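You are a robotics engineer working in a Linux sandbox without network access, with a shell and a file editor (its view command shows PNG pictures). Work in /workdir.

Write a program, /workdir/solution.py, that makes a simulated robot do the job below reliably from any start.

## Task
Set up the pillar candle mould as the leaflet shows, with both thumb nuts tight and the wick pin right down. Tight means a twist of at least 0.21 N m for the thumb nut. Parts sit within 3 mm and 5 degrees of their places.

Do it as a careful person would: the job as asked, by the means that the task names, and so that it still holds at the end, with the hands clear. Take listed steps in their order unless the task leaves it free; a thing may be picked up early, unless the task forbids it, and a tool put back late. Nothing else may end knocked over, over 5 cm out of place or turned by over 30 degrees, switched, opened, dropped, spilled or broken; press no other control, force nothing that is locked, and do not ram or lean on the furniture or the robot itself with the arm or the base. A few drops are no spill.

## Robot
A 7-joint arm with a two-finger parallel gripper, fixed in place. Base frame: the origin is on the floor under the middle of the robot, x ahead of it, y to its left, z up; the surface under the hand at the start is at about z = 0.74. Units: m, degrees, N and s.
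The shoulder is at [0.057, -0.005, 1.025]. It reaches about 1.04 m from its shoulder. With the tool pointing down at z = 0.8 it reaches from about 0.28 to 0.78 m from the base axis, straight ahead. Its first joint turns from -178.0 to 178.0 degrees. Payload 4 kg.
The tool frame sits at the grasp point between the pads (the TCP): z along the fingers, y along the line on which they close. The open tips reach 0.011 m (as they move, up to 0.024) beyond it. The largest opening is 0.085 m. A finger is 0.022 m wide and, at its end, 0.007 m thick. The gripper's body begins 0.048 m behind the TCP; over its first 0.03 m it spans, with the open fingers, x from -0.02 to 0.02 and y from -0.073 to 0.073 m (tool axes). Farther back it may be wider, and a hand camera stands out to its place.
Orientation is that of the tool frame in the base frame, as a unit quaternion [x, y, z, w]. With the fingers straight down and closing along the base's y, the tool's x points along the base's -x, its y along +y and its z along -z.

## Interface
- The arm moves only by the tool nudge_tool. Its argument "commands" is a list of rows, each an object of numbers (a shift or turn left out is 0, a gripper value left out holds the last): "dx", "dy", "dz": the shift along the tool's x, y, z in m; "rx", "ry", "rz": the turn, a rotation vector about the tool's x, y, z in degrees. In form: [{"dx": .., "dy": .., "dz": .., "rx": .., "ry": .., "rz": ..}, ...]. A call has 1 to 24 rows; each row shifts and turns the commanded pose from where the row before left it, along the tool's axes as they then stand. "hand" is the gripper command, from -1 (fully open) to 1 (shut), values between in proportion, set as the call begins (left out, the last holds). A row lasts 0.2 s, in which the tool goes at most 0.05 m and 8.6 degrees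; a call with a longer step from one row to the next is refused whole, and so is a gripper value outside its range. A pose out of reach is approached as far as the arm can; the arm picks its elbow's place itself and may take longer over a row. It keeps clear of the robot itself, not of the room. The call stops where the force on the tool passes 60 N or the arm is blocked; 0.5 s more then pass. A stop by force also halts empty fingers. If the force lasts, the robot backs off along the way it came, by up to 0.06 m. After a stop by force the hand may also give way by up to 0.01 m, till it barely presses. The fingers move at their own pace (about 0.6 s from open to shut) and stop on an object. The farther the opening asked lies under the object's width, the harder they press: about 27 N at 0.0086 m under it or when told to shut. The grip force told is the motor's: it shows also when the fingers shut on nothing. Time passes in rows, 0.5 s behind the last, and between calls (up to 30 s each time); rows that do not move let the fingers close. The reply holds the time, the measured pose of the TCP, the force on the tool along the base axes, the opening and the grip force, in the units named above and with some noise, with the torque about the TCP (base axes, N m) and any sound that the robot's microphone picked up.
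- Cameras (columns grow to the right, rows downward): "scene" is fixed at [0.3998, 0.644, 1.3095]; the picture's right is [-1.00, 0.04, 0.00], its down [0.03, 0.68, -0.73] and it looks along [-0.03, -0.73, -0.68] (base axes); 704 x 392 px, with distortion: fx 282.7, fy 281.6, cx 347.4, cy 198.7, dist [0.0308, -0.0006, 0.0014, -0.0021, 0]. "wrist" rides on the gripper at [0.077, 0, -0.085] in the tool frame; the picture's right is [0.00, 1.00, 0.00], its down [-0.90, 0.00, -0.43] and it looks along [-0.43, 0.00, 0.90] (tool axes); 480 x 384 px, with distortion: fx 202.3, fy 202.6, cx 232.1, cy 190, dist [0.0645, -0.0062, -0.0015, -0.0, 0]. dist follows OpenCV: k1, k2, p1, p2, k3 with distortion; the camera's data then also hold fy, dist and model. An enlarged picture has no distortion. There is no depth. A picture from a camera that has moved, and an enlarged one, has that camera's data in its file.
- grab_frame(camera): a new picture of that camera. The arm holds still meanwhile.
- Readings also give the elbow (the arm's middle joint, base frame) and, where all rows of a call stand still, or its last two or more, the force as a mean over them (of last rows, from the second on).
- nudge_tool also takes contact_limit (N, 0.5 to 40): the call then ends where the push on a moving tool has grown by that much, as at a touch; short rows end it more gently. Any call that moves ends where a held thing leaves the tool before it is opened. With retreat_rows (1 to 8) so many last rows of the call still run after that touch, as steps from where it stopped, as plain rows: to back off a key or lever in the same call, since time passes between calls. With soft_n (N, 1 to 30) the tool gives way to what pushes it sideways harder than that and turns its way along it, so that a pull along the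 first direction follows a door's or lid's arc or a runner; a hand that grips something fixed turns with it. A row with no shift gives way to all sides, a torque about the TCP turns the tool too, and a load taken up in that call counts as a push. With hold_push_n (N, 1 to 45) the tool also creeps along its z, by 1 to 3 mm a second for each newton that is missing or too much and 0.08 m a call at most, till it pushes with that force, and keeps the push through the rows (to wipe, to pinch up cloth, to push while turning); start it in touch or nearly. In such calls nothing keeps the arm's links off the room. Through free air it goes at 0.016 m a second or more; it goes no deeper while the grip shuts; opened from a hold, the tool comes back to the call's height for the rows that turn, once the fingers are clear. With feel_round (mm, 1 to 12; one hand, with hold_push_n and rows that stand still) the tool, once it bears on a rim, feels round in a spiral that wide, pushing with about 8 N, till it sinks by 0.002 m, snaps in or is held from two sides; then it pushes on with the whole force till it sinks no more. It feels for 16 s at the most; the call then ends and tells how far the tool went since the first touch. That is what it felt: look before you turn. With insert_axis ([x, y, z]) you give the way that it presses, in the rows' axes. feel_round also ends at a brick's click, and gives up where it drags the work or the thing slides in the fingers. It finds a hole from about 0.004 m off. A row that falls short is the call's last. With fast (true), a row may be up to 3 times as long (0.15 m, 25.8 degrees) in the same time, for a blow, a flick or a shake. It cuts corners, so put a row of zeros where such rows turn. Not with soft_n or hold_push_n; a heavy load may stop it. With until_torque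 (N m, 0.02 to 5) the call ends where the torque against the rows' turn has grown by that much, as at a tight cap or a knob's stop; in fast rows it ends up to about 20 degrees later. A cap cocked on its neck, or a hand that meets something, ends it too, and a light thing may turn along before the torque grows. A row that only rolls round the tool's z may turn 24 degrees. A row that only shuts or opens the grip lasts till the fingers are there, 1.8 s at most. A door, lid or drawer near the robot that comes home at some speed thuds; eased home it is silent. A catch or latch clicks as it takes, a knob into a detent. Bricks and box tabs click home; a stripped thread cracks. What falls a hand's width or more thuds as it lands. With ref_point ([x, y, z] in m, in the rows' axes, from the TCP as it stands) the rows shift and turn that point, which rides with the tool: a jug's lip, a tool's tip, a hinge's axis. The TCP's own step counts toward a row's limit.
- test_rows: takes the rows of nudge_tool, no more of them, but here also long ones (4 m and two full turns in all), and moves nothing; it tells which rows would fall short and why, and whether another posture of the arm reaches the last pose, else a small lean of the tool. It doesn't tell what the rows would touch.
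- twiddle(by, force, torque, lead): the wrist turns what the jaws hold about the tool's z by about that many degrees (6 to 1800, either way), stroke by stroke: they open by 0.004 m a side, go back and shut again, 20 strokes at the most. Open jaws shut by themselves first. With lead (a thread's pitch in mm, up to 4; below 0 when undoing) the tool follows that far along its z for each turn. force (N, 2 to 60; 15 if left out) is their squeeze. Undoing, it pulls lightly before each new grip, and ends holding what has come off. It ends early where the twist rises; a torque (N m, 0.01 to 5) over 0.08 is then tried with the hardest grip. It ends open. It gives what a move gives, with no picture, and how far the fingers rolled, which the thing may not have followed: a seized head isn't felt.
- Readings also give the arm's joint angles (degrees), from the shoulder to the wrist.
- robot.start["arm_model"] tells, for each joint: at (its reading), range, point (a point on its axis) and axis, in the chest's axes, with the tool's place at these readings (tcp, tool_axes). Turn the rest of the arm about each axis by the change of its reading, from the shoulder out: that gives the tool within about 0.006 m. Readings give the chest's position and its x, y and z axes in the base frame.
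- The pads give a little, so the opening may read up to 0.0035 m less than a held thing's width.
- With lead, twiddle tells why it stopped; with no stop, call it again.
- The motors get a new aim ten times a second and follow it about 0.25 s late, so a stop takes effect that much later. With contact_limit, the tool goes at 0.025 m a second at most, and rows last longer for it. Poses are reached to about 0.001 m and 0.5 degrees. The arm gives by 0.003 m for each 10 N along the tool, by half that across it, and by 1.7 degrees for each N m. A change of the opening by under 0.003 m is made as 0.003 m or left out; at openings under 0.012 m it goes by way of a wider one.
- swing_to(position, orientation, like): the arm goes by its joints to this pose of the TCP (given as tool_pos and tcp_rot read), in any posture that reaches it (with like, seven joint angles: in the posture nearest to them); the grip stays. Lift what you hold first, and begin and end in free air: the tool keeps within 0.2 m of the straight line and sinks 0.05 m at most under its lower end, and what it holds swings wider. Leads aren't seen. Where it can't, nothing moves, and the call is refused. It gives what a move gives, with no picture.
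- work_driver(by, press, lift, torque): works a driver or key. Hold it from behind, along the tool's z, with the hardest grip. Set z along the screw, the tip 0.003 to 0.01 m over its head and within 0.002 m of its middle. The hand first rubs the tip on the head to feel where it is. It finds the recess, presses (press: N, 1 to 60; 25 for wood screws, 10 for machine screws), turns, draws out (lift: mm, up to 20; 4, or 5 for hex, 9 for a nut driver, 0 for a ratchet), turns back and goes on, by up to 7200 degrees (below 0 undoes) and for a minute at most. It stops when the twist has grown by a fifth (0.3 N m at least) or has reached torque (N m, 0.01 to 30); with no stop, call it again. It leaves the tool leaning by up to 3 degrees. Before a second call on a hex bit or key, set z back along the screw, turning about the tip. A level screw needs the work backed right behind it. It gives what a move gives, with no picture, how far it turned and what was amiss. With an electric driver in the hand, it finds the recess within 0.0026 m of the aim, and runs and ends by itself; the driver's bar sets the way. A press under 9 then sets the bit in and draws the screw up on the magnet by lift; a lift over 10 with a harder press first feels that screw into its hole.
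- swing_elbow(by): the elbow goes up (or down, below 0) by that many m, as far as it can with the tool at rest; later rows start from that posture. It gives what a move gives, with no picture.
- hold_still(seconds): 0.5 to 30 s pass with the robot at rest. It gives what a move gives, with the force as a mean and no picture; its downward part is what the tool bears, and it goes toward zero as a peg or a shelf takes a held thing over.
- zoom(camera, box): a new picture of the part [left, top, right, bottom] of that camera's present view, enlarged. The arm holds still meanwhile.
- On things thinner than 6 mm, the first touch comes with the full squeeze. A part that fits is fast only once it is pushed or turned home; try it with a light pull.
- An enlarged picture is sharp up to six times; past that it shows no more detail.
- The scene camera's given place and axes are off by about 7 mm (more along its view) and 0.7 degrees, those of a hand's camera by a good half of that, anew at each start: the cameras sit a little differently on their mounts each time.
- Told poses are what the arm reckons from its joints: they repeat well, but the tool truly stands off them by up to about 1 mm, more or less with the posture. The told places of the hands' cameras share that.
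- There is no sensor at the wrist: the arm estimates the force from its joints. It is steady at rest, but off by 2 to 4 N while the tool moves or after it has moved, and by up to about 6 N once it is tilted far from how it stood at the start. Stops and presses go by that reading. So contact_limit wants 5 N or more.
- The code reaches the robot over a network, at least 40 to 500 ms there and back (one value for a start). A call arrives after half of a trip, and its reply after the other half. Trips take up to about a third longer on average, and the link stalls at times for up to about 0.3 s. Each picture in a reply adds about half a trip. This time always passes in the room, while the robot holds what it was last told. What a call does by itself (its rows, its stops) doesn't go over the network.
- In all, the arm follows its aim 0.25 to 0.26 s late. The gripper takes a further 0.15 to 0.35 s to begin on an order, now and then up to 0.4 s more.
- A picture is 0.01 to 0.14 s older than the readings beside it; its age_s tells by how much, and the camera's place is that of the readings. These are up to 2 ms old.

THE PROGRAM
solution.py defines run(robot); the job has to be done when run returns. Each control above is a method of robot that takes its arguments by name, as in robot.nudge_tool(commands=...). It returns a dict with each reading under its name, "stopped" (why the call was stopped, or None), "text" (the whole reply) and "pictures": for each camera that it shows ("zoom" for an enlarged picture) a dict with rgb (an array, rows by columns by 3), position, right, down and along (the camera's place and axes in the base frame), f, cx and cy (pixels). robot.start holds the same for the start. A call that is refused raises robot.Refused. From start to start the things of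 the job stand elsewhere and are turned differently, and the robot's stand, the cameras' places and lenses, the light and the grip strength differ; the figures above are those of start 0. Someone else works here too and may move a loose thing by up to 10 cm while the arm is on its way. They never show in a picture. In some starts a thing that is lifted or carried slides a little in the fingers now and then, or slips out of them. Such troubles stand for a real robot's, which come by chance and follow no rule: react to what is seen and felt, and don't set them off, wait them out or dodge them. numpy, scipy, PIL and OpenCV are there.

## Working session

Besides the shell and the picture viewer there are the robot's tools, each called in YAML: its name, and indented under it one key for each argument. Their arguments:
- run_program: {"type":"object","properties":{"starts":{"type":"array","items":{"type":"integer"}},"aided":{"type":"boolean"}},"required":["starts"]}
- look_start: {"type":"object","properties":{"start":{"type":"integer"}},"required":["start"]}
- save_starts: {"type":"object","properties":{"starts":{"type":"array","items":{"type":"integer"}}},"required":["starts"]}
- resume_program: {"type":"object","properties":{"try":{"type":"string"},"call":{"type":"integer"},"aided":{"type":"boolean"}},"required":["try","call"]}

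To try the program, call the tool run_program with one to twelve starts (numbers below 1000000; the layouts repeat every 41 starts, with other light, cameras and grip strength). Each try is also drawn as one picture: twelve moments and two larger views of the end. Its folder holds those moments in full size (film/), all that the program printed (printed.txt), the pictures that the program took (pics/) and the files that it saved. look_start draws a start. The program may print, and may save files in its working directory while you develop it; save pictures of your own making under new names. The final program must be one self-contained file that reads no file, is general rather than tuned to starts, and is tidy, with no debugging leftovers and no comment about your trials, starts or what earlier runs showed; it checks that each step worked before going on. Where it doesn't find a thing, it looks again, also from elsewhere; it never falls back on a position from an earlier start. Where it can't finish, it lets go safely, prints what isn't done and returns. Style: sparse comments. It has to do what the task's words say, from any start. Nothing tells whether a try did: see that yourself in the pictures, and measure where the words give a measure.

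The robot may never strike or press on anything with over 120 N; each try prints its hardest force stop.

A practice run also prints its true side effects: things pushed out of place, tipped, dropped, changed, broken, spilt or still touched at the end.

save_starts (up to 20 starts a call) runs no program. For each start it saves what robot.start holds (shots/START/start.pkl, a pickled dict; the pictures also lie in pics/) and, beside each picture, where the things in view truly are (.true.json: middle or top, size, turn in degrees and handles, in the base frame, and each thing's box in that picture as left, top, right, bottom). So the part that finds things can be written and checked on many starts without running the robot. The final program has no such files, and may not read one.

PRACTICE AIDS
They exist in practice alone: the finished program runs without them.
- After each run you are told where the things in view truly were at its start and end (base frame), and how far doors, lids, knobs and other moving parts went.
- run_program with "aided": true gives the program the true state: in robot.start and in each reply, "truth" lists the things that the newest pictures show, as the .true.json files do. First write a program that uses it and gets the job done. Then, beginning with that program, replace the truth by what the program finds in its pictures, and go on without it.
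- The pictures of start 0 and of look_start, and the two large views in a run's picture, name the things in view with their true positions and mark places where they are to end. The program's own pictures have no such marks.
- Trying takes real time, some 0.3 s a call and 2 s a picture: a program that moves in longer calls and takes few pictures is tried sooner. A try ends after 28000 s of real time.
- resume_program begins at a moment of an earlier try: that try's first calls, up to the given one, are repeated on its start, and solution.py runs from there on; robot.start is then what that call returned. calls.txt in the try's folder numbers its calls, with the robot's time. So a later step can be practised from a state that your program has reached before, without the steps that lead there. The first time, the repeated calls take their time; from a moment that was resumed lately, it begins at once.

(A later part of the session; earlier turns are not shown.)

View /workdir/dev/v.png

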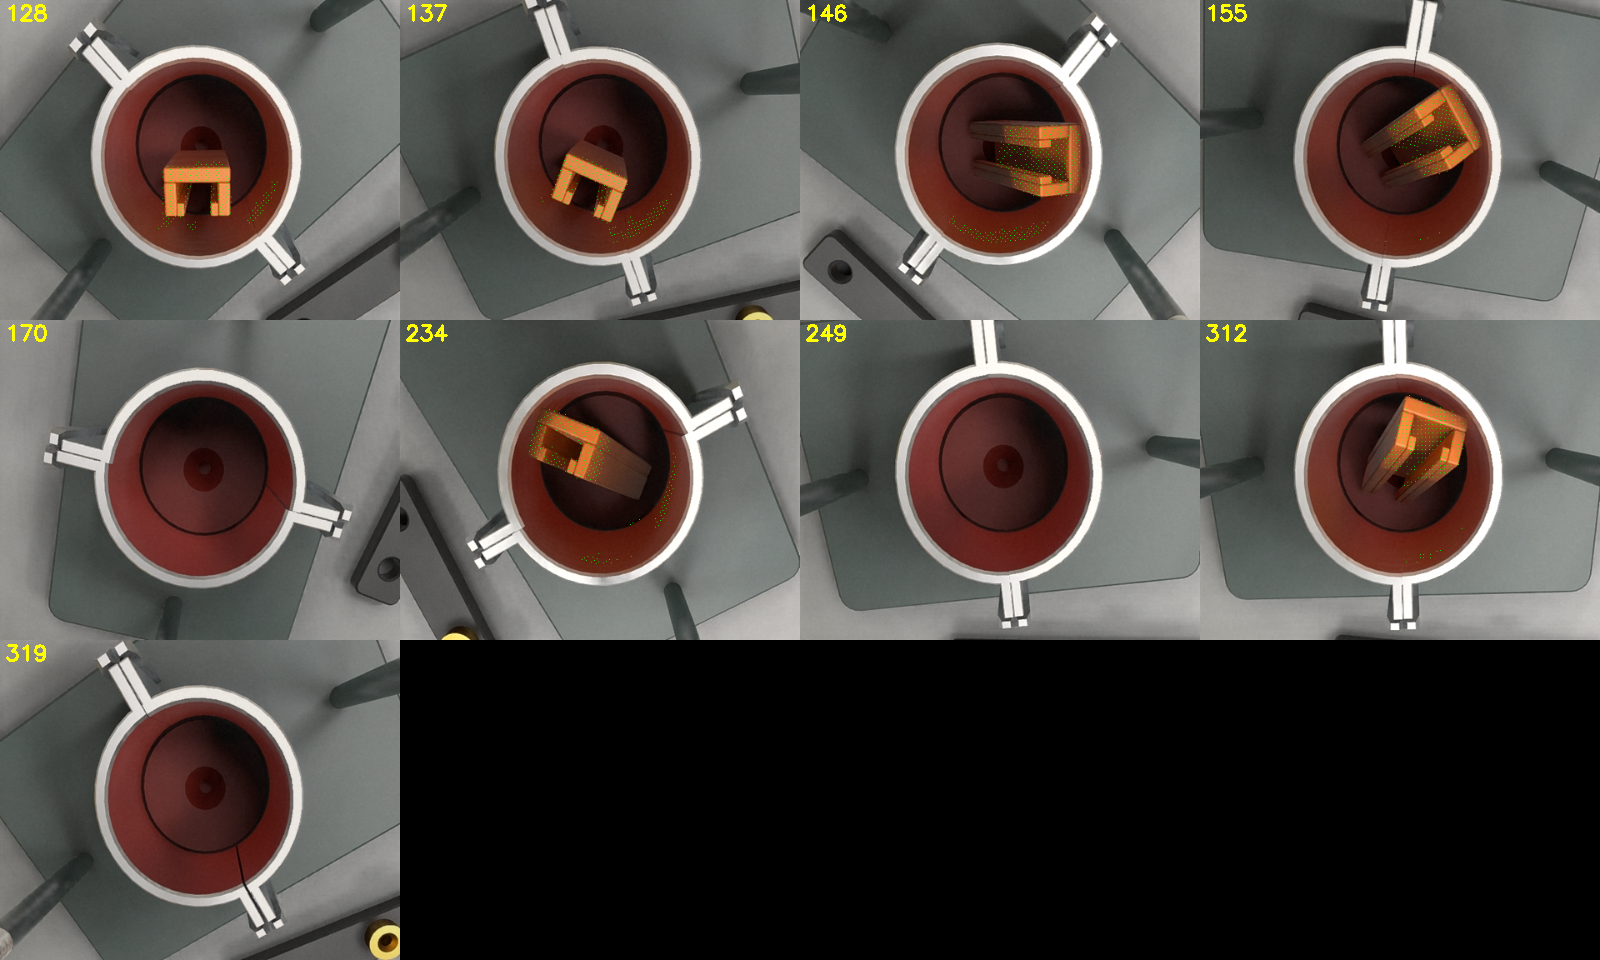

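```bash
cd /workdir; cat src/70_job.py
```

```text
# Where each part goes, in the foot's axes (a nut: where its thread starts), in the leaflet's order.
SEATS = {
    PLUG: [shift(z=0.016)],
    HALF: [turn('z', a) @ shift(x=-0.0002, z=0.020) for a in (0, 180)],
    CLIP: [turn('z', a) @ shift(y=0.0402, z=0.016) for a in (0, 180)],
    COLLAR: [shift(z=0.0928)],
    BRIDGE: [shift(z=0.1137)],
    NUT: [shift(x=x, z=0.133) for x in (-0.06, 0.06)],
    PIN: [shift(z=0.0263)],
}
# How far over its seat a part first meets the work, and which fitted part it has to be lined up with.
ENTRY = {PLUG: 0.0105, HALF: 0.080, CLIP: 0.084, COLLAR: 0.0072, BRIDGE: 0.0263, NUT: 0.007, PIN: 0.1094}
GUIDE = {CLIP: HALF, COLLAR: HALF, PIN: BRIDGE}
# Spans for a held part that has sunk or swung between the pads, and for the bridge spun on its round boss.
SUNK, SWUNG, SPUN = (0, 0.6, 4, 0.7, 1.2, 1.5), (7, 0.5, 10, 1, 20, 1), (1, 0.6, 4, 0.7, 1.2, 20)
PROBES = (0, 0), (1.1, 0), (-1.1, 0), (0, 1.4), (0, -1.4)
PLUG_TOP, BRIDGE_TOP = 0.038, 0.1257
# How far from the mould's axis a pad can stand inside it.
FINGER_ROOM = 0.0145
BLOCK_DEPTH = 0.0333
PITCH = 1.25
TORQUES = 0.29, 0.29, 0.25, 0.225
SLACK = 0.0018
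# How far from the shoulder these seats may lie: the hand has to stand upright over them, or nearly.
SEAT_REACH = {NUT: 0.698, CLIP: 0.708}


def overreach(foot):
    return max(norm((foot @ seat)[:2, 3] - SHOULDER[:2]) - limit for shape, limit in SEAT_REACH.items() for seat in SEATS[shape])


def lift_of(shape, pose):
    """How far a part has to go straight up before it is free."""
    if not standing(pose):
        return 0.01
    if pose[2, 3] > TABLE + 0.012:
        return ENTRY[shape] + 0.003
    return BLOCK_DEPTH + 0.005 if shape is PIN else 0.01


class Job:
    def __init__(self, robot):
        self.robot, self.arm, self.bench = robot, Arm(robot), Bench()
        self.eyes = Eyes(robot, self.arm, self.bench)
        self.foot = self.bench.foot
        self.finishing = {PLUG: self.press, HALF: self.square, CLIP: self.square, NUT: self.tighten, PIN: self.press}

    # Taking and leaving

    def clear_grasp(self, thing, grasp):
        """The tool's pose for a grasp, if that is still clear after the part has been measured anew."""
        if access_cost(thing.shape, thing.pose, grasp, self.bench.cloud(thing), 0, -0.7) == np.inf:
            raise Setback(f'the way to the {thing.shape.name} is not clear')
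        return thing.pose @ grasp.tool

    def reach_for(self, thing, grasp, level=None):
        """Brings the open fingers round a part, looking on the way whether it is still there."""
        arm, eyes = self.arm, self.eyes
        arm.rise()
        arm.grip(grasp.open)
        arm.travel(pulled_in(arm.aloft(thing.pose @ grasp.tool)))
        views = eyes.glance(thing, (6, 6, 0, 0, 0, 6))
        tool = self.clear_grasp(thing, grasp)
        hover = (level or thing.skin()[:, 2].max()) + 0.008 - arm.bottom(tool)
        arm.move(*[T for T in arm.ascent(tool)[::-1] if T[2, 3] > tool[2, 3] + hover], pulled_in(raised(tool, hover)))
        eyes.glance(thing, (3, 3, 0, 0, 0, 3), views)
        tool = self.clear_grasp(thing, grasp)
        arm.move(pulled_in(raised(tool, hover - 0.005)))
        arm.move(raised(tool, 0.0008), step=0.003, contact_limit=8)
        note('down', arm.pose[:3, 3] - tool[:3, 3], arm.force)  #DEV
        if norm(arm.pose[:3, 3] - tool[:3, 3]) > 0.003:
            raise Setback(f'the fingers did not get round the {thing.shape.name}')

    def take_hold(self, thing, grasp, level=None):
        arm = self.arm
        self.reach_for(thing, grasp, level)
        arm.grasp = copy.copy(grasp)
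        if thing.shape is HALF and grasp.width > 0.05:
            # The wall of a half that lies flanges down is steep enough to hold only right at the flanges.
            arm.grip(0.057)
            arm.move(raised(arm.aim, -0.006), step=0.001, contact_limit=6)
        arm.grip(0)
        note('grip', arm.opening, arm.force)  #DEV
        if abs(arm.opening - grasp.width) > 0.0045:
            thing.lost = True
            arm.release()
            raise Setback(f'the fingers missed the {thing.shape.name}')
        arm.held, arm.grasp.tool, thing.fallen = thing, inv(thing.pose) @ arm.pose, False

    def measure_hold(self, *spans):
        """Finds how the part lies in the fingers, and tells if it could.

        One picture tells depth poorly, so a freer fit counts only where it is clearly better.
        """
        arm, thing = self.arm, self.arm.held
        views = [self.eyes.look(thing.skin(), 0.012)]
        spans = spans or [SUNK, SWUNG] + [SPUN] * (thing.shape is BRIDGE)
        first, *freer = (self.eyes.fit_held(span, views) for span in spans)
        best = max([first] + [fit for fit in freer if fit.rated(first) > first.quality + 0.1], key=lambda fit: fit.rated(first))
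        if best.quality < MATCH:
            fits = [self.eyes.fit_held(span, views) for span in ((4, 3, 4, 3, 4, 20), (12, 1, 16, 0, 40, 0), (8, 3, 10, 10, 25, 12))]
            best = max([best] + [fit for fit in fits if fit.rated(first) > best.quality + 0.1], key=lambda fit: fit.rated(first))
        if best.quality > 0.42:
            thing.pose, arm.grasp.tool = best.pose, inv(best.pose) @ arm.pose
        return best.quality > 0.42

    def pick(self, thing, plan):
        arm = self.arm
        grasp, thing.pose, _ = plan
        thing.failed_grips.append(thing.pose @ grasp.tool)
        self.take_hold(thing, grasp)
        sway = 4 if lean(thing.pose) > 3 else 2 if thing.shape is PIN else 0
        if self.eyes.sight(thing, arm.pose) >= IN_VIEW and not self.measure_hold((2, 2, 0, sway, sway, 4)):
            thing.lost = True
            arm.release()
            raise Setback(f'the {thing.shape.name} is not gripped as planned')
        arm.move(raised(arm.aim, lift_of(thing.shape, thing.pose)), step=0.01)
        thing.failed_grips.clear()

    def places(self, thing, upright):
        """Clear poses to leave a part in, standing or lying."""
        shape = thing.shape
        if upright and shape is PIN:
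            return twins(PIN, self.bench.loose(BLOCK)[0].pose @ IN_BLOCK)
        rests = [np.eye(4)] if upright else [T for rest, _ in shape.rests if lean(rest) > 45 for T in twins(shape, rest)]
        return [shift(*spot, TABLE) @ turn('z', a) @ rest
                for spot in self.bench.free_spots(thing) for a in range(0, 360, 30) for rest in rests]

    def plan_move(self, thing, pose, goals):
        lifts = [lift_of(thing.shape, T) for T in [pose] + goals[:1]]
        plan = functools.partial(plan_transfer, thing.shape, pose, goals, self.bench.cloud(thing), lifts)
        return goals and (thing.failed_grips and plan(thing.failed_grips) or plan([]))

    def choose_place(self, thing):
        """Where to leave the held part: upright if that can be done, and so that the next move can be made from there."""
        shape, cloud = thing.shape, self.bench.cloud(thing)
        for drop, upright in itertools.product((0.0015, 0.006), (True, False)):
            options = [(access_cost(shape, raised(T, drop), self.arm.grasp, cloud, lift_of(shape, T), 0.5), T)
                       for T in self.places(thing, upright)]
            poses = [T for cost, T in sorted(options, key=lambda option: option[0]) if cost < np.inf]
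            onward = self.seat_poses(shape) if upright else self.places(thing, True)
            if poses:
                return next((T for T in poses[:12] if self.plan_move(thing, T, onward)), poses[0])
        raise Trouble(f'there is no room to set the {shape.name} down')

    def set_down(self):
        arm, thing = self.arm, self.arm.held
        arm.rise()
        pose = self.choose_place(thing)
        lift = lift_of(thing.shape, pose)
        arm.travel(pulled_in(raised(pose, lift + 0.025) @ arm.grasp.tool))
        known = not thing.lost and self.measure_hold()
        if known and thing.shape is PIN and standing(pose):
            block = self.bench.loose(BLOCK)[0]
            self.eyes.glance(block, (4, 4, 0, 0, 0, 4))
            pose[:2, 3] = block.pose[:2, 3]
            if not self.push_home(pose, BLOCK_DEPTH):
                raise Setback('the pin does not go into its block')
        else:
            arm.move(raised(pose, 0.008 if known else 0.03) @ arm.grasp.tool)
            arm.move(raised(pose, -0.004 if known else -0.015) @ arm.grasp.tool, step=0.002, contact_limit=6)
            note('set down', inv(pose) @ thing.pose, arm.force)  #DEV
        arm.release()
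        thing.pose, thing.lost, thing.fallen = pose, not known, not standing(pose)
        arm.move(pulled_in(raised(arm.aim, 0.03)), step=0.01)
        arm.rise()

    def move_aside(self, things):
        """Takes the first of the things that can be gripped to a clear place, and stands it up if it has fallen."""
        for thing in things:
            if thing.shape in (FOOT, BLOCK) or thing.seat is not None or thing.shape is PIN and standing(thing.pose):
                continue
            for upright in (True,) if standing(thing.pose) else (True, False):
                plan = thing.moves < 8 and self.plan_move(thing, thing.pose, self.places(thing, upright))
                if plan:
                    thing.moves += 1
                    self.pick(thing, plan)
                    self.set_down()
                    return
        raise Trouble(f'the {things[0].shape.name} cannot be gripped where it is')

    def plan_slide(self):
        """The least shift of the foot that brings all seats within reach, and the things in its way."""
        foot = self.foot
        others = [(t, t.skin()) for t in self.bench.known(foot) + [self.bench.leaflet] if t.seat is None]
        options = []
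        for dx, dy, a in itertools.product(np.arange(-0.12, 0.02, 0.004), np.arange(-0.04, 0.041, 0.01), range(-20, 21, 5)):
            way = apply(turn('z', azimuth(foot.pose[:3, 3])), np.array([dx, dy, 0]))
            goal = shift(*way) @ foot.pose @ turn('z', a)
            if overreach(goal) < -0.005:
                options.append((norm(way) + abs(a) * MM + (norm(way) > 0.042), goal))
        best = np.inf, None, None
        for cost, goal in sorted(options, key=lambda option: option[0]):
            if cost < best[0]:
                blocking = [t for t, skin in others if gap([(FOOT, goal)], skin) < 0.008]
                cost += sum(np.inf if t.shape in (BLOCK, PIN, LEAFLET) else 0.03 for t in blocking)
                best = min(best, (cost, goal, blocking), key=lambda option: option[0])
        if best[1] is None:
            raise Trouble('the foot is out of reach and there is no room to slide it')
        note('slide foot', best[1][:3, 3] - foot.pose[:3, 3], heading(inv(foot.pose) @ best[1]), [t.shape.name for t in best[2]])  #DEV
        return best[1:]

    def bring_foot_in(self):
        arm, foot = self.arm, self.foot
        goal, blocking = self.plan_slide()
        if blocking:
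            self.move_aside(blocking)
            return
        studs = foot.skin()[foot.skin()[:, 2] > TABLE + 0.03]
        self.take_hold(foot, plan_touch(FOOT, foot.pose, grasps(FOOT), np.vstack([self.bench.cloud(foot), studs])), TABLE + 0.026)
        way = goal[:3, 3] - foot.pose[:3, 3]
        arm.move(shift(*way / (norm(way) + MM) * 0.002) @ goal @ inv(foot.pose) @ arm.pose, step=0.002, contact_limit=30)
        arm.move(arm.pose)
        arm.release()
        foot.pose = shift(*foot.pose[:2, 3], TABLE) @ turn('z', heading(foot.pose))
        arm.rise()
        self.eyes.inspect(foot, (6, 6, 0, 0, 0, 4))

    # Fitting

    def free_seats(self, shape):
        return [S for S in SEATS[shape]
                if not any(apart(S, t.seat) < 0.01 and (shape is not HALF or angle_between(S, t.seat) < 90)
                           for t in self.bench.fitted(shape))]

    def target(self, shape, seat):
        """A seat's pose, shifted to meet the parts that guide to it as they really stand."""
        goal = self.foot.pose @ seat
        mouth = raised(goal, ENTRY[shape])[:3, 3]
        offsets = [apply(t.pose @ inv(self.foot.pose @ t.seat), mouth) - mouth
                   for t in self.bench.fitted(GUIDE.get(shape, FOOT))]
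        return shift(*np.mean(offsets, 0)[:2]) @ goal if offsets else goal

    def measure_work(self, shape):
        self.eyes.glance(self.foot, (4, 4, 0, 0, 0, 2))
        guides = self.bench.fitted(GUIDE.get(shape, FOOT))
        if guides:
            points = np.vstack([t.skin() for t in guides])
            views = [self.eyes.look(points[points[:, 2] > points[:, 2].max() - 0.012])]
            for guide in guides:
                guide.pose = self.foot.pose @ guide.seat
            for guide in guides:
                fit = self.eyes.fit(guide, (1.5, 1.5, 0, 0, 0, 2), views)
                if fit.quality > MATCH:
                    guide.pose = fit.pose

    def push_home(self, goal, height):
        """Lowers the held part into its seat from a height, trying a little to each side where it catches."""
        arm, shape = self.arm, self.arm.held.shape
        mouth = height
        for x, y in PROBES:
            tool = goal @ shift(x * MM, y * MM) @ arm.grasp.tool
            arm.move(raised(tool, height + 0.003), step=0.004)
            for force in (7, 16):
                arm.move(raised(tool, -0.003), step=0.002, contact_limit=force)
                height = arm.pose[2, 3] - tool[2, 3]
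                note('in', x, y, force, inv(goal)[:3, :3] @ (arm.pose[:3, 3] - tool[:3, 3]), arm.force)  #DEV
                if height < 0.0018 or height > mouth - 0.004 or shape is PLUG:
                    break
            if height < (0.0045 if shape is CLIP else 0.0033):
                return True
            arm.move(raised(tool, height + 0.003), step=0.004)
        return False

    def lower_half(self, goal):
        """Takes a half down beside the plug and the other half, then in."""
        aside = goal @ shift(x=0.0027) @ self.arm.grasp.tool
        self.arm.move(raised(aside, ENTRY[HALF] + 0.003))
        return not self.arm.move(raised(aside, 0.013), step=0.004, contact_limit=8) and self.push_home(goal, 0.006)

    def insert(self, thing, seat):
        arm, shape = self.arm, thing.shape
        for _ in range(2):
            if not self.measure_hold():
                return False
            self.measure_work(shape)
            if access_cost(shape, self.foot.pose @ seat, arm.grasp, self.bench.cloud(thing), ENTRY[shape] + 0.003, 0) == np.inf:
                return False
            over = raised(self.target(shape, seat), ENTRY[shape] + 0.009) @ arm.grasp.tool
            arm.move(*[T for T in arm.ascent(over)[::-1] if T[2, 3] < arm.aim[2, 3] + 0.005], pulled_in(over))
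            if not self.measure_hold():
                return False
            goal = self.target(shape, seat)
            if self.lower_half(goal) if shape is HALF else self.push_home(goal, ENTRY[shape]):
                return True
            arm.move(raised(arm.aim, over[2, 3] - 0.006 - arm.aim[2, 3]), step=0.004)
            arm.rise()
        return False

    def check_seat(self, thing, seat):
        """Looks whether a part that was let go sits in its place."""
        thing.pose = self.foot.pose @ seat
        thing.seat = seat
        self.eyes.inspect(thing, (3, 3, 3 if thing.shape in (PLUG, PIN, NUT) else 0, 0, 0, 4))
        note('seated', thing.shape.name, inv(self.foot.pose @ seat) @ thing.pose)  #DEV
        if apart(thing.pose, self.foot.pose @ seat) > 0.004:
            thing.seat = None
            raise Setback(f'the {thing.shape.name} is not in its seat')

    def seat_poses(self, shape):
        return [T for S in self.free_seats(shape) for T in twins(shape, self.foot.pose @ S)]

    def close_seam(self, seat):
        """Draws the two flanges at a clip's seat together, if the hand gets at them; a squeeze would lever the far seam open."""
        arm, cloud = self.arm, self.bench.cloud(None)
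        x, y, z = apply(inv(self.foot.pose @ seat), cloud).T
        flanges = (abs(x) < 0.007) & (abs(y + 0.004) < 0.012) & (z > 0.002)
        choices = [Grasp((0, 0.005, 0.056), side, tilt, 0.0102, 0.016, 0.008) for side in (-90, 90) for tilt in range(-20, 21, 5)]
        try:
            grasp = plan_touch(CLIP, self.foot.pose @ seat, choices, cloud[~flanges])
        except Trouble:
            note('no pinch')  #DEV
            return
        arm.rise()
        arm.grip(grasp.open)
        arm.travel(pulled_in(arm.aloft(self.foot.pose @ seat @ grasp.tool)))
        self.eyes.glance(self.foot, (4, 4, 0, 0, 0, 2))
        tool = self.foot.pose @ seat @ grasp.tool
        arm.move(pulled_in(raised(tool, 0.034)))
        if not arm.move(tool, step=0.003, contact_limit=8):
            arm.grip(grasp.width)
            note('pinched', arm.opening, arm.force)  #DEV
            arm.grip(grasp.open)
        arm.move(pulled_in(raised(tool, 0.034)), step=0.01)

    def fetch(self, shape):
        """Picks up a part so that it can be fitted, or else makes that easier."""
        things = sorted(self.bench.loose(shape), key=lambda t: (standing(t.pose), -apart(t.pose, shift(*SHOULDER))))
        for thing in things if standing(things[0].pose) else ():
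            plan = self.plan_move(thing, thing.pose, self.seat_poses(shape))
            if plan:
                if shape is CLIP:
                    self.close_seam(inv(self.foot.pose) @ plan[2])
                self.pick(thing, plan)
                return
        self.move_aside(things[:1 + standing(things[0].pose)] + self.bench.neighbours(things[0]))

    def fit_held(self):
        arm, thing, shape = self.arm, self.arm.held, self.arm.held.shape
        _, goal = best_access(shape, self.seat_poses(shape), arm.grasp, self.bench.cloud(thing), ENTRY[shape] + 0.003, spare=0.6)
        if goal is None:
            self.set_down()
            return
        seat = inv(self.foot.pose) @ goal
        arm.travel(pulled_in(arm.aloft(goal @ arm.grasp.tool)))
        if not self.insert(thing, seat):
            for half in self.bench.fitted(HALF) if shape in (HALF, CLIP, COLLAR) else ():
                half.finished = False
            self.set_down()
            raise Setback(f'the {shape.name} does not go into its seat')
        if shape is NUT and lean(arm.pose) < 2:
            arm.held, thing.seat = None, seat
            self.run_down(thing)
            return
        arm.release()
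        arm.move(pulled_in(raised(arm.aim, 0.04)), step=0.01)
        self.check_seat(thing, seat)

    # Finishing a fitted part

    def press(self, thing):
        """Presses on the top of the plug or the pin with the fingertips, which also tells how high it stands."""
        arm, shape = self.arm, thing.shape
        top = np.array([0, 0, shape.levels[-1]])
        home = self.foot.pose @ thing.seat
        home[:2, 3] = apply(thing.pose, top)[:2]
        opening = 0.02 if shape is PLUG else 0.0
        tool = home @ plan_touch(shape, home, [Grasp(top, 0, tilt, opening, 0, 0) for tilt in (0, -8, 8, -16, 16)],
                                 self.bench.cloud(thing)).tool
        arm.travel(raised(tool, 0.016))
        arm.grip(opening)
        arm.move(raised(tool, 0.008))
        for options in ({'contact_limit': 25}, {'contact_limit': 40}, {'hold_push_n': 45}):
            if 'contact_limit' in options:
                arm.move(raised(tool, -0.016), step=0.001, **options)
            else:
                arm.follow([arm.aim] * 12, **options)
            proud = arm.pose[2, 3] - tool[2, 3]
            note('pressed', proud * 1000, arm.force)  #DEV
            arm.move(raised(tool, max(proud, 0) + 0.002), step=0.004)
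            if proud < -0.0004:
                break
        arm.move(raised(tool, 0.016))
        if proud > 0.001:
            raise Setback(f'the {shape.name} is not right down')

    def misfit(self, thing):
        """Looks from above how far a fitted part is shifted or turned, as a share of what is allowed."""
        thing.pose = self.foot.pose @ thing.seat
        self.eyes.inspect(thing, (3, 3, 0, 0, 0, 7))
        error = inv(self.foot.pose @ thing.seat) @ thing.pose
        note('misfit', thing.shape.name, error)  #DEV
        return max(norm(error[:2, 3]) / 0.003, abs(heading(error)) / 5)

    def view_work(self):
        side = np.clip(roll(self.arm.pose), -130, 130)
        self.arm.travel(self.eyes.vantage(self.foot.pose[:3, 3], side, 0.18))
        self.eyes.measure(self.foot, (4, 4, 0, 0, 0, 2))

    def square(self, thing):
        """Sets a half or a clip right in its place, where it has some play."""
        arm = self.arm
        for limit in (0.45, 0.6, 0.9):
            self.view_work()
            if self.misfit(thing) < limit:
                return
            grasp = plan_touch(thing.shape, thing.pose, grasps(thing.shape), self.bench.cloud(thing))
            self.take_hold(thing, grasp)
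            goal = self.foot.pose @ thing.seat @ grasp.tool
            arm.move(raised(goal, arm.pose[2, 3] - goal[2, 3]), step=0.001, contact_limit=10)
            arm.release()
            thing.pose = self.foot.pose @ thing.seat
        self.view_work()
        if self.misfit(thing) > 1:
            print(f'A {thing.shape.name} stays askew.')

    def slack(self, nut):
        """How far a nut stands over the bridge."""
        return nut.pose[2, 3] - self.foot.pose[2, 3] - BRIDGE_TOP

    def twiddle(self, nut, **options):
        arm = self.arm
        if apart(arm.pose, nut.pose) > 0.003 or arm.pose[2, 3] > nut.pose[2, 3] + 0.033 or lean(arm.pose) > 2:
            self.reach_for(nut, plan_touch(NUT, nut.pose, grasps(NUT)[:1], self.bench.cloud(nut)))
        reply = arm.call('twiddle', lead=PITCH, **options)
        nut.pose = raised(nut.pose, -min(reply['fingers rolled'] / 360 * PITCH * MM, self.slack(nut)))
        self.eyes.measure(nut, (2, 2, 5, 0, 0, 0))
        note('twiddle', options, reply['stopped'], reply['fingers rolled'], reply['strokes'], 'slack', self.slack(nut) * 1000, arm.pose[:3, 3] - nut.pose[:3, 3])  #DEV
        return reply

    def run_down(self, nut):
        """Spins a nut down to just over the bridge, which would rock on the collar if one side were pressed."""
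        left = (nut.seat[2, 3] - BRIDGE_TOP) / MM / PITCH * 360
        for _ in range(8):
            reply = self.twiddle(nut, by=min(1800, left, max(60, (self.slack(nut) / MM + 1) / PITCH * 360)))
            left -= reply['fingers rolled']
            if left < 30 or reply['stopped'] or self.slack(nut) < 0:
                if self.slack(nut) < SLACK:
                    return
                left = (self.slack(nut) / MM - 0.8) / PITCH * 360
        raise Trouble('a thumb nut does not run down its stud')

    def tighten(self, nut):
        for torque in TORQUES:
            if 'torque asked for' in (self.twiddle(nut, by=720, torque=torque)['stopped'] or ''):
                break
        else:
            raise Trouble('a thumb nut does not get tight')
        if self.slack(nut) > SLACK + 0.0007:
            raise Trouble('a thumb nut is stuck short of the bridge')

    # The whole

    def fish_out(self, clip):
        """Takes a clip that has dropped into the open mould back to the table; tells if one had."""
        arm = self.arm
        self.view_work()
        seen = self.eyes.peer_inside(CLIP)
        if len(seen) < 70:
            return False
        options = []
        for yaw in range(0, 360, 10):
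            along, across = abs(apply(turn('z', -yaw), seen)[:, :2]).T
            half_width = np.percentile(across[along < 0.013], 98) if (along < 0.011).sum() > 20 else FINGER_ROOM
            grasp = Grasp((0, 0, 0.043), yaw, 0, 0.018, min(half_width, 0.012) + FINGER_ROOM - 0.018, 0.008)
            tool = self.foot.pose @ shift(z=PLUG_TOP) @ grasp.tool
            tried = sum(abs(T[:3, 1] @ tool[:3, 1]) > 0.97 for T in clip.failed_grips)
            options.append((half_width / MM + posture_cost(tool, 0.3) / 10 + 3 * tried, tool, grasp))
        _, tool, arm.grasp = min(options, key=lambda option: option[0])
        note('fish', _, arm.grasp.open)  #DEV
        clip.failed_grips.append(tool)
        for half in self.bench.fitted(HALF):
            half.finished = False
        arm.grip(arm.grasp.open)
        arm.travel(raised(tool, 0.026))
        arm.move(tool, step=0.002, contact_limit=7)
        arm.grip(0)
        note('fished', arm.pose[:3, 3] - tool[:3, 3], arm.opening)  #DEV
        if arm.opening < 0.01:
            raise Setback('the fingers missed the clip in the mould')
        arm.held, arm.grasp.width, arm.grasp.open = clip, arm.opening, arm.opening + 0.014
        arm.move(raised(tool, 0.07), step=0.005)
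        clip.failed_grips.clear()
        self.set_down()
        return True

    def recover(self, thing):
        """Finds a lost thing; one that was lost over a free seat may have dropped into it, or part of the way."""
        if thing.shape is CLIP and not self.bench.loose(HALF) and self.bench.loose(COLLAR) and self.fish_out(thing):
            return
        seats = self.seat_poses(thing.shape) if thing.shape in SEATS and thing.seat is None else []
        goal = next((T for T in seats if apart(T, thing.pose) < 0.015 and angle_between(T, thing.pose) < 20), None)
        way = [] if goal is None else [raised(goal, h) for h in np.arange(0, ENTRY[thing.shape], 0.008)]
        self.eyes.find_lost(thing, way)
        if way and norm(thing.pose[:3, 3] - goal[:3, 3]) < 0.004 and standing(thing.pose) and lean(thing.pose) < 4:
            thing.seat = inv(self.foot.pose) @ goal

    def next_step(self):
        """Does the next thing that is due; tells if there was one."""
        bench = self.bench
        high_nuts = [t for t in bench.fitted(NUT) if not t.finished and self.slack(t) > SLACK]
        if bench.ground is None:
            self.eyes.survey()
        elif any(t.lost for t in bench.things):
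            self.recover(next(t for t in bench.things if t.lost))
        elif overreach(self.foot.pose) > 0 and not bench.fitted() and not self.arm.held:
            self.bring_foot_in()
        elif high_nuts:
            self.run_down(high_nuts[0])
        else:
            return self.follow_leaflet()
        return True

    def follow_leaflet(self):
        held = self.arm.held
        for shape in SEATS:
            due = [t for t in self.bench.fitted(shape) if shape in self.finishing and not t.finished]
            if held and held.shape is shape:
                self.fit_held()
            elif held and (due or self.bench.loose(shape)):
                self.set_down()
            elif self.bench.loose(shape) and not (due and shape is HALF):
                self.fetch(shape)
            elif due:
                thing = min(due, key=lambda t: apart(t.pose, self.arm.pose))
                self.finishing[shape](thing)
                thing.finished = True
            else:
                continue
            return True
        return False

    def assemble(self):
        setbacks = []
        for _ in range(120):
            checkpoint(self)  #DEV
            try:
                if not self.next_step():
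                    return
            except Setback as setback:
                note('SETBACK', setback)  #DEV
                setbacks.append(str(setback))
                if setbacks.count(setbacks[-1]) > 6:
                    raise Trouble(setback) from None
                print(f'Trying again: {setback}.')
        raise Trouble('the steps make no headway')

    def undone(self):
        """The parts that are not fitted or not finished."""
        return [t.shape.name for t in self.bench.things
                if t.shape in SEATS and (t.seat is None or t.lost or t.shape in self.finishing and not t.finished)]

    def let_go(self):
        """Lowers the held part straight down till it bears on something."""
        arm = self.arm
        arm.move(raised(arm.aim, TABLE - 0.01 - arm.bottom(arm.aim)), step=0.004, contact_limit=6)
        arm.release()

    def withdraw(self):
        """Leaves what the hand holds on the table and takes the hand clear."""
        for leave in (self.set_down, self.set_down, self.let_go, self.let_go):
            try:
                if self.arm.held:
                    leave()
                self.arm.rise(0.06)
                return
            except Exception as reason:
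                print(f'While withdrawing: {reason}.')


def run(robot):
    job = Job(robot)
    restore(job)  #DEV
    try:
        job.assemble()
        print('The mould is set up.')
    except Exception as trouble:
        __import__('traceback').print_exc()  #DEV
        print(f'Stopped: {trouble}. Not done: {", ".join(job.undone())}.')
    job.withdraw()
```

```bash
cd /workdir; cat src/60_eyes.py; diff -r src bak/src_m | head -150
```

```text
AREA, WIDE_AREA = ((0.2, -0.42), (0.98, 0.62)), ((0.2, -0.72), (0.98, 0.72))
IN_BLOCK = shift(z=0.0062)
MATCH = 0.52
IN_VIEW = 50


class Eyes:
    """Finds and measures things with the wrist camera."""

    def __init__(self, robot, arm, bench):
        self.robot, self.arm, self.bench = robot, arm, bench
        self.lens = robot.start['pictures']['wrist']
        u, _, vt = np.linalg.svd(np.array([self.lens[axis] for axis in ('right', 'down', 'along')]).T)
        self.camera = inv(arm.pose) @ np.vstack([np.c_[u @ vt, self.lens['position']], [0, 0, 0, 1]])

    def zoom(self, box):
        picture = self.robot.zoom(camera='wrist', box=[int(round(v)) for v in box])['pictures']['zoom']
        return View(picture, self.arm.pose, self.arm.opening, self.camera)

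    def look(self, points, margin=0.005):
        """An enlarged picture of the points."""
        d = apply(inv(self.arm.pose @ self.camera), points)
        d[:, 2] = np.maximum(d[:, 2], 0.02)
        x = d[:, :2] / d[:, 2:]
        x = x * (1 + self.lens['dist'][0] * np.minimum((x * x).sum(1, keepdims=True), 3))
        size = np.array(self.lens['rgb'].shape[1::-1])
        pixels = np.clip(x * self.lens['f'] + [self.lens['cx'], self.lens['cy']], 0, size)
        extent = np.ptp(pixels, axis=0) + 2 * margin * self.lens['f'] / np.median(d[:, 2])
        half = size * np.clip((extent / size).max(), 1 / 6, 0.9) / 2
        middle = np.clip((pixels.min(0) + pixels.max(0)) / 2, half, size - half)
        return self.zoom(np.r_[middle - half, middle + half])

    def fit(self, thing, span, views):
        pivot, level = level_frame(thing.shape, thing.pose), not span[2]
        if thing.shape is HALF and lean(thing.pose) > 45:
            span = (*span[:2], 1, 14, 0, span[5])
        if not thing.shape.period and lean(thing.pose) < 5:
            span = (*span[:5], 0)
        if thing.shape is PIN and standing(thing.pose):
            span, pivot = (*span[:3], 3, 3, 0), thing.pose @ shift(z=0.12)
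        fit = Fit(thing.shape, thing.pose, views, span, self.bench.around(thing), pivot)
        show(fit, 'see')  #DEV
        raised_span, leaning_span = (*span[:2], 2, *span[3:]), (*span[:2], 4, 12, 12, span[5])
        for freer_span, limit in ((raised_span, MATCH + 0.1 + 0.12 * thing.fallen), (leaning_span, MATCH * thing.fallen)):
            if fit.quality < limit and level:
                freer = Fit(thing.shape, thing.pose, views, freer_span, self.bench.around(thing), pivot)
                show(freer, 'freer')  #DEV
                fit = freer if freer.rated(fit) > fit.quality + 0.1 else fit
        return fit

    def fit_held(self, span, views):
        """Fits the held part about the pads; the axes are those of the tool without its tilt."""
        arm, thing = self.arm, self.arm.held
        tilt = np.degrees(np.arctan2(arm.pose[2, 0], -arm.pose[2, 2]))
        pivot = arm.pose @ shift(z=tip_reach(arm.opening) - 0.008) @ turn('y', -tilt)
        dent = max(0.0, 1 - (arm.opening + MM) / arm.grasp.width) if thing.shape is PLUG else 0.0
        squash = np.diag([1 + dent / 4, 1 - dent, 1, 1])
        fit = Fit(thing.shape, thing.pose @ squash, views, span, self.bench.around(thing), pivot)
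        show(fit, 'held')  #DEV
        fit.pose = fit.pose @ inv(squash)
        return fit

    def sight(self, thing, tool):
        """How many of a thing's edge points the camera would see with the tool at this pose."""
        view = View(self.lens, tool, self.arm.opening, self.camera)
        return len(visible_edges(thing.shape, thing.pose, view, self.bench.around(thing))[0])

    def face(self, thing):
        """Goes to where the camera sees most of a thing."""
        tools = [self.vantage(thing.skin().mean(0), side, 0.18, back) for side in range(-135, 136, 45) for back in (0, 0.05)]
        self.arm.travel(max(tools, key=lambda T: np.log(self.sight(thing, T) + 1) - abs(roll(T) - roll(self.arm.pose)) / 900))

    def other_way_round(self, thing, views):
        """Takes a pose that is easily mistaken for a loose thing's own if it fits clearly better, and tells."""
        shape, others = thing.shape, self.bench.around(thing)
        own, *rivals = (Fit(shape, T, views, (6, 6, 1, 0, 0, 6), others, level_frame(shape, T))
                        for T in [thing.pose] + doubles(shape, thing.pose))
        rival = max(rivals, key=lambda fit: fit.rated(own))
        show(own, 'own'), show(rival, 'rival')  #DEV
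        better = rival.rated(own) > max(own.quality, MATCH) + 0.08
        if better:
            self.bench.put(thing, rival.pose)
        return better

    def measure(self, thing, span, earlier=()):
        """Takes a thing's pose from a new picture, or finds that it is no longer there or lies another way round."""
        shape, views = thing.shape, [self.look(thing.skin(), (span[0] + 2) * MM)]
        fit = self.fit(thing, span, views)
        doubtful = thing.seat is None and shape.doubles and fit.quality < (0.75 if earlier else MATCH)
        if doubtful and self.other_way_round(thing, views + list(earlier)):
            raise Setback(f'the {shape.name} lies another way round')
        if fit.quality < MATCH:
            thing.lost = True
            raise Setback(f'the {shape.name} is not where it was')
        self.bench.put(thing, fit.pose)
        return views

    def glance(self, thing, span, earlier=()):
        """Measures a thing if it is in view."""
        return self.measure(thing, span, earlier) if self.sight(thing, self.arm.pose) >= IN_VIEW else []

    def inspect(self, thing, span):
        """Measures a thing, from elsewhere if it is not in view."""
        if self.sight(thing, self.arm.pose) < IN_VIEW:
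            self.face(thing)
        self.measure(thing, span)

    def vantage(self, point, side, height, back=0.0):
        """A tool pose from which the camera looks down at a point, leaning outwards if that is far."""
        for slant in range(0, 50, 5):
            tool = self.arm.aloft(shift(*point[:2], TABLE) @ turn('z', azimuth(point)) @ turn('y', -slant) @ turn('z', side)
                                  @ shift(back - 0.06, 0, height) @ turn('x', 180))
            if stretch(tool) < REACH - 0.01:
                break
        return pulled_in(tool)

    def wide_views(self):
        return [self.zoom((0, 10, 256, 215)), self.zoom((224, 10, 480, 215))]

    def sweep(self, radius, side, first=-30, last=54):
        views = []
        for angle in np.arange(first, last + 1, 14.0)[::side] - 6 * side:
            spot = SHOULDER[:2] + radius * np.array([np.cos(np.radians(angle)), np.sin(np.radians(angle))])
            self.arm.travel(pulled_in(self.arm.aloft(hand_down((*spot, TABLE + 0.28), angle + 90 * side))))
            views += self.wide_views()
        return views

    def circle(self, point):
        views = []
        for side in self.arm.side() * np.array([100, 0, -100]):
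            self.arm.travel(self.vantage(point, side, 0.26, 0.03))
            views += self.wide_views()
        return views

    def guesses(self, shape, plan, fallen):
        """Likely poses of a part, as (score, pose); a part that may have fallen can lie any way, also on the foot."""
        rests = [np.eye(4)] * (shape is not PIN) + [rest for rest, _ in shape.rests if fallen]
        poses = [entry for rest in rests for entry in plan.candidates(shape, rest)]
        foot, block = self.bench.foot, self.bench.loose(BLOCK)[0]
        if fallen and not foot.lost:
            poses += [(score, T) for rest in rests for score, T in plan.candidates(shape, rest, FOOT.levels[0])
                      if apart(T, foot.pose) < 0.11]
        poses = [(score, T) for score, T in poses if score > 0.1 and not self.bench.taken(shape, T)]
        return poses + [(1, block.pose @ IN_BLOCK)] if shape is PIN and not block.lost else poses

    def match(self, shape, guess, plan, span, pivot=None):
        views = [v for v in plan.views if v.shows(v.project(apply(guess, shape.skin())), -10).mean() > 0.2]
        others = [(t.shape, t.pose) for t in self.bench.known() if apart(t.pose, guess) < 0.2]
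        fit = Fit(shape, guess, views, span, others, level_frame(shape, guess) if pivot is None else pivot)
        unscreened = sum(len(visible_edges(shape, fit.pose, view)[0]) for view in views)
        fit.quality *= min(1.0, fit.count / max(0.45 * unscreened, 100))
        if shape is NUT and lean(guess) > 45:
            # On its side a nut has few edges to show, so its colour counts too.
            fit.quality *= min(1.12, 3 * fit.tint())
        note('match', shape.name, fit.quality, fit.count, fit.pose)  #DEV
        return fit

    def match_level(self, shape, guess, plan):
        if lean(guess) > 45:
            spans = {HALF: (5, 5, 1, 12, 0, 10), BRIDGE: (14, 30, 0, 0, 0, 5)}
            return self.match(shape, guess, plan, spans.get(shape, (5, 5, 1, 0, 0, 10)))
        if shape is PIN:
            return self.match(shape, guess, plan, (1, 1, 0, 3, 3, 0), guess)
        return self.match(shape, guess, plan, (5, 5, 0, 0, 0, 10 if shape.period else 0))

    def match_leaning(self, shape, guess, plan):
        """The best fit of a part that may lean on something, any way round a level guess."""
        frame = level_frame(shape, guess)
        starts = [frame @ turn('z', a) @ turn('x', 25) @ turn('z', -a) @ inv(frame) @ guess for a in range(0, 360, 60)]
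        fits = [self.match(shape, raised(T, lowest(shape, guess) - lowest(shape, T)), plan, (8, 8, 5, 14, 14, 14))
                for T in starts + [guess]]
        return self.match(shape, max(fits, key=lambda fit: fit.quality).pose, plan, (3, 3, 3, 8, 8, 8))

    def recognise(self, thing, plan, fallen):
        """Takes the best match for a lost thing in a plan of the table, if there is one."""
        shape = thing.shape
        matches = [(score, self.match_level(shape, guess, plan)) for score, guess in self.guesses(shape, plan, fallen)]
        if not matches:
            return
        score, found = max(matches, key=lambda m: np.sqrt(m[0]) * (m[1].quality - 0.45) * m[1].count * (m[1].quality > MATCH)
                           + m[0] * 1e-3)
        if fallen:
            rivals = [self.match_level(shape, T, plan) for T in doubles(shape, found.pose)]
            found = max([found] + rivals, key=lambda fit, own=found: fit.rated(own))
        if fallen and shape.rests and not (shape is PIN and standing(found.pose)):
            leaning = self.match_leaning(shape, found.pose, plan)
            if leaning.quality > max(found.quality, MATCH) + 0.05 and abs(lean(leaning.pose) - lean(found.pose)) > 6:
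                found = leaning
        # Any two parallel lines look rather like the bridge.
        if found.quality > MATCH + fallen * (0.17 if shape is BRIDGE else 0.06):
            show(found, 'found')  #DEV
            thing.seat, thing.fallen, thing.finished = None, fallen, False
            self.bench.put(thing, found.pose if thing.pose is None or lean(found.pose) < 45 else
                           min(found.pose, found.pose @ shape.flip, key=lambda T: apart(T, thing.pose)))

    def recognise_all(self, views, area, fallen):
        plan = Plan(views, *area)
        for thing in self.bench.things:
            if thing.lost:
                self.recognise(thing, plan, fallen)
                plan.layers.clear()
        return not any(thing.lost for thing in self.bench.things)

    def calibrate(self):
        """Finds how the camera really sits on the hand from pictures of the open fingertips; tells if it could."""
        arm, points = self.arm, FINGERTIPS.points
        arm.grip(FULL_OPENING)
        views = [self.look(apply(arm.pose, points[side * points[:, 1] > 0]), 0.009) for side in (-1, 1)]
        for view in views:
            view.hand = FINGERTIPS
        seen = arm.pose
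        for span in ((12, 12, 14, 0, 0, 0), (3, 3, 3, 2, 2, 2), (1, 1, 1, 1, 1, 1)):
            fit = Fit(FINGERTIPS, seen, views, span)
            seen = fit.pose
        note('calibration', fit.quality, inv(arm.pose) @ seen)  #DEV
        if fit.quality > 0.7:
            self.camera = inv(seen) @ arm.pose @ self.camera
        return fit.quality > 0.7

    def survey(self):
        side, calibrated = self.arm.side(), False
        for radius in (0.58, 0.45, 0.66):
            self.arm.unfold(hand_down((0.5, 0.1 - 0.35 * side, TABLE + 0.28), 60 * side))
            calibrated = calibrated or self.calibrate()
            views = self.sweep(radius, side)
            if calibrated and self.recognise_all(views, AREA, False):
                self.bench.leaflet.pose = Plan(views, *AREA).leaflet()
                self.bench.ground = np.float32([t.pose[:2, 3] for t in self.bench.things])
                return
            side = -side
        raise Trouble('not found: ' + ', '.join(t.shape.name for t in self.bench.things if t.lost))

    def confirm(self, thing, least=MATCH + 0.08, views=None):
        """Looks whether a thing is at its noted place, and tells."""
        if views is None:
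            self.face(thing)
            views = [self.look(thing.skin(), 0.008)]
        fit = self.fit(thing, (6, 6, 0, 0, 0, 6), views)
        if fit.quality > least:
            self.bench.put(thing, fit.pose)
        else:
            thing.lost = True
        return not thing.lost

    def search(self, views, area):
        """Looks for the lost things in the views and checks each find from close by; tells if all are found."""
        lost = [t for t in self.bench.things if t.lost]
        self.recognise_all(views, area, True)
        return all([not t.lost and self.confirm(t, MATCH - 0.04) for t in lost])

    def pick_out(self, thing, poses):
        """Takes the likeliest of some poses near a lost thing's last place, if it is seen there; tells if it is."""
        shape, span = thing.shape, (3, 3, 4, 3, 3, 4 if thing.shape.period else 0)
        views = [self.look(np.vstack([apply(T, shape.skin()) for T in poses]))]
        fits = [Fit(shape, T, views, span, self.bench.around(thing), level_frame(shape, T)) for T in poses]
        fullest = max(fits, key=lambda fit: fit.count)
        best = max(fits, key=lambda fit: fit.rated(fullest))
        show(best, 'picked out')  #DEV
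        if best.quality > MATCH + 0.13 and best.count >= IN_VIEW:
            self.bench.put(thing, best.pose)
        return not thing.lost

    def peer_inside(self, shape):
        """The points of the mould's mouth, in the foot's axes, that show a part's colour; one for each square mm."""
        grid = np.mgrid[-22:23, -22:23].reshape(2, -1).T * MM
        points = np.insert(grid[norm(grid) < 0.0225], 2, 0.094, 1)
        placed = apply(self.bench.foot.pose, points)
        view = self.look(placed, 0.02)
        chosen = likeness(sample(view.chroma, view.project(placed)), shape) > 0.6
        note('inside', chosen.sum()); cv2.imwrite('in%03d.png' % _calls(), functools.reduce(lambda im, u: cv2.circle(im, tuple(map(int, u)), 0, (0, 255, 0), -1), view.project(placed[chosen]), view.image[..., ::-1].astype(np.uint8).copy()))  #DEV
        return points[chosen]

    def find_lost(self, thing, likely):
        """Looks for a lost thing: at its last place and the likely ones, round there, then all over the table."""
        if self.confirm(thing) or likely and self.pick_out(thing, likely):
            return
        if thing.shape is PIN:
            self.confirm(self.bench.loose(BLOCK)[0])
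        point = thing.skin().mean(0)
        views = self.circle(point)
        if thing.seat is not None and self.confirm(thing, views=views):
            return
        if self.search(views, (point[:2] - 0.22, point[:2] + 0.22)):
            return
        for radius in (0.58, 0.43, 0.66):
            if self.search(self.sweep(radius, self.arm.side(), -58, 54), WIDE_AREA):
                return
        raise Trouble('not found: ' + ', '.join(t.shape.name for t in self.bench.things if t.lost))
diff -r src/60_eyes.py bak/src_m/60_eyes.py
263,272d262
<     def peer_inside(self, shape):
<         """The points of the mould's mouth, in the foot's axes, that show a part's colour; one for each square mm."""
<         grid = np.mgrid[-22:23, -22:23].reshape(2, -1).T * MM
<         points = np.insert(grid[norm(grid) < 0.0225], 2, 0.094, 1)
<         placed = apply(self.bench.foot.pose, points)
<         view = self.look(placed, 0.02)
<         chosen = likeness(sample(view.chroma, view.project(placed)), shape) > 0.6
<         note('inside', chosen.sum()); cv2.imwrite('in%03d.png' % _calls(), functools.reduce(lambda im, u: cv2.circle(im, tuple(map(int, u)), 0, (0, 255, 0), -1), view.project(placed[chosen]), view.image[..., ::-1].astype(np.uint8).copy()))  #DEV
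<         return points[chosen]
< 
diff -r src/70_job.py bak/src_m/70_job.py
19,21c19
< PLUG_TOP, BRIDGE_TOP = 0.038, 0.1257
< # How far from the mould's axis a pad can stand inside it.
< FINGER_ROOM = 0.0145
---
> BRIDGE_TOP = 0.1257
154c152
<         known = not thing.lost and self.measure_hold()
---
>         known = self.measure_hold()
456,488d453
<     def fish_out(self, clip):
<         """Takes a clip that has dropped into the open mould back to the table; tells if one had."""
<         arm = self.arm
<         self.view_work()
<         seen = self.eyes.peer_inside(CLIP)
<         if len(seen) < 70:
<             return False
<         options = []
<         for yaw in range(0, 360, 10):
<             along, across = abs(apply(turn('z', -yaw), seen)[:, :2]).T
<             half_width = np.percentile(across[along < 0.013], 98) if (along < 0.011).sum() > 20 else FINGER_ROOM
<             grasp = Grasp((0, 0, 0.043), yaw, 0, 0.018, min(half_width, 0.012) + FINGER_ROOM - 0.018, 0.008)
<             tool = self.foot.pose @ shift(z=PLUG_TOP) @ grasp.tool
<             tried = sum(abs(T[:3, 1] @ tool[:3, 1]) > 0.97 for T in clip.failed_grips)
<             options.append((half_width / MM + posture_cost(tool, 0.3) / 10 + 3 * tried, tool, grasp))
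<         _, tool, arm.grasp = min(options, key=lambda option: option[0])
<         note('fish', _, arm.grasp.open)  #DEV
<         clip.failed_grips.append(tool)
<         for half in self.bench.fitted(HALF):
<             half.finished = False
<         arm.grip(arm.grasp.open)
<         arm.travel(raised(tool, 0.026))
<         arm.move(tool, step=0.002, contact_limit=7)
<         arm.grip(0)
<         note('fished', arm.pose[:3, 3] - tool[:3, 3], arm.opening)  #DEV
<         if arm.opening < 0.01:
<             raise Setback('the fingers missed the clip in the mould')
<         arm.held, arm.grasp.width, arm.grasp.open = clip, arm.opening, arm.opening + 0.014
<         arm.move(raised(tool, 0.07), step=0.005)
<         clip.failed_grips.clear()
<         self.set_down()
<         return True
< 
491,492d455
<         if thing.shape is CLIP and not self.bench.loose(HALF) and self.bench.loose(COLLAR) and self.fish_out(thing):
<             return
```

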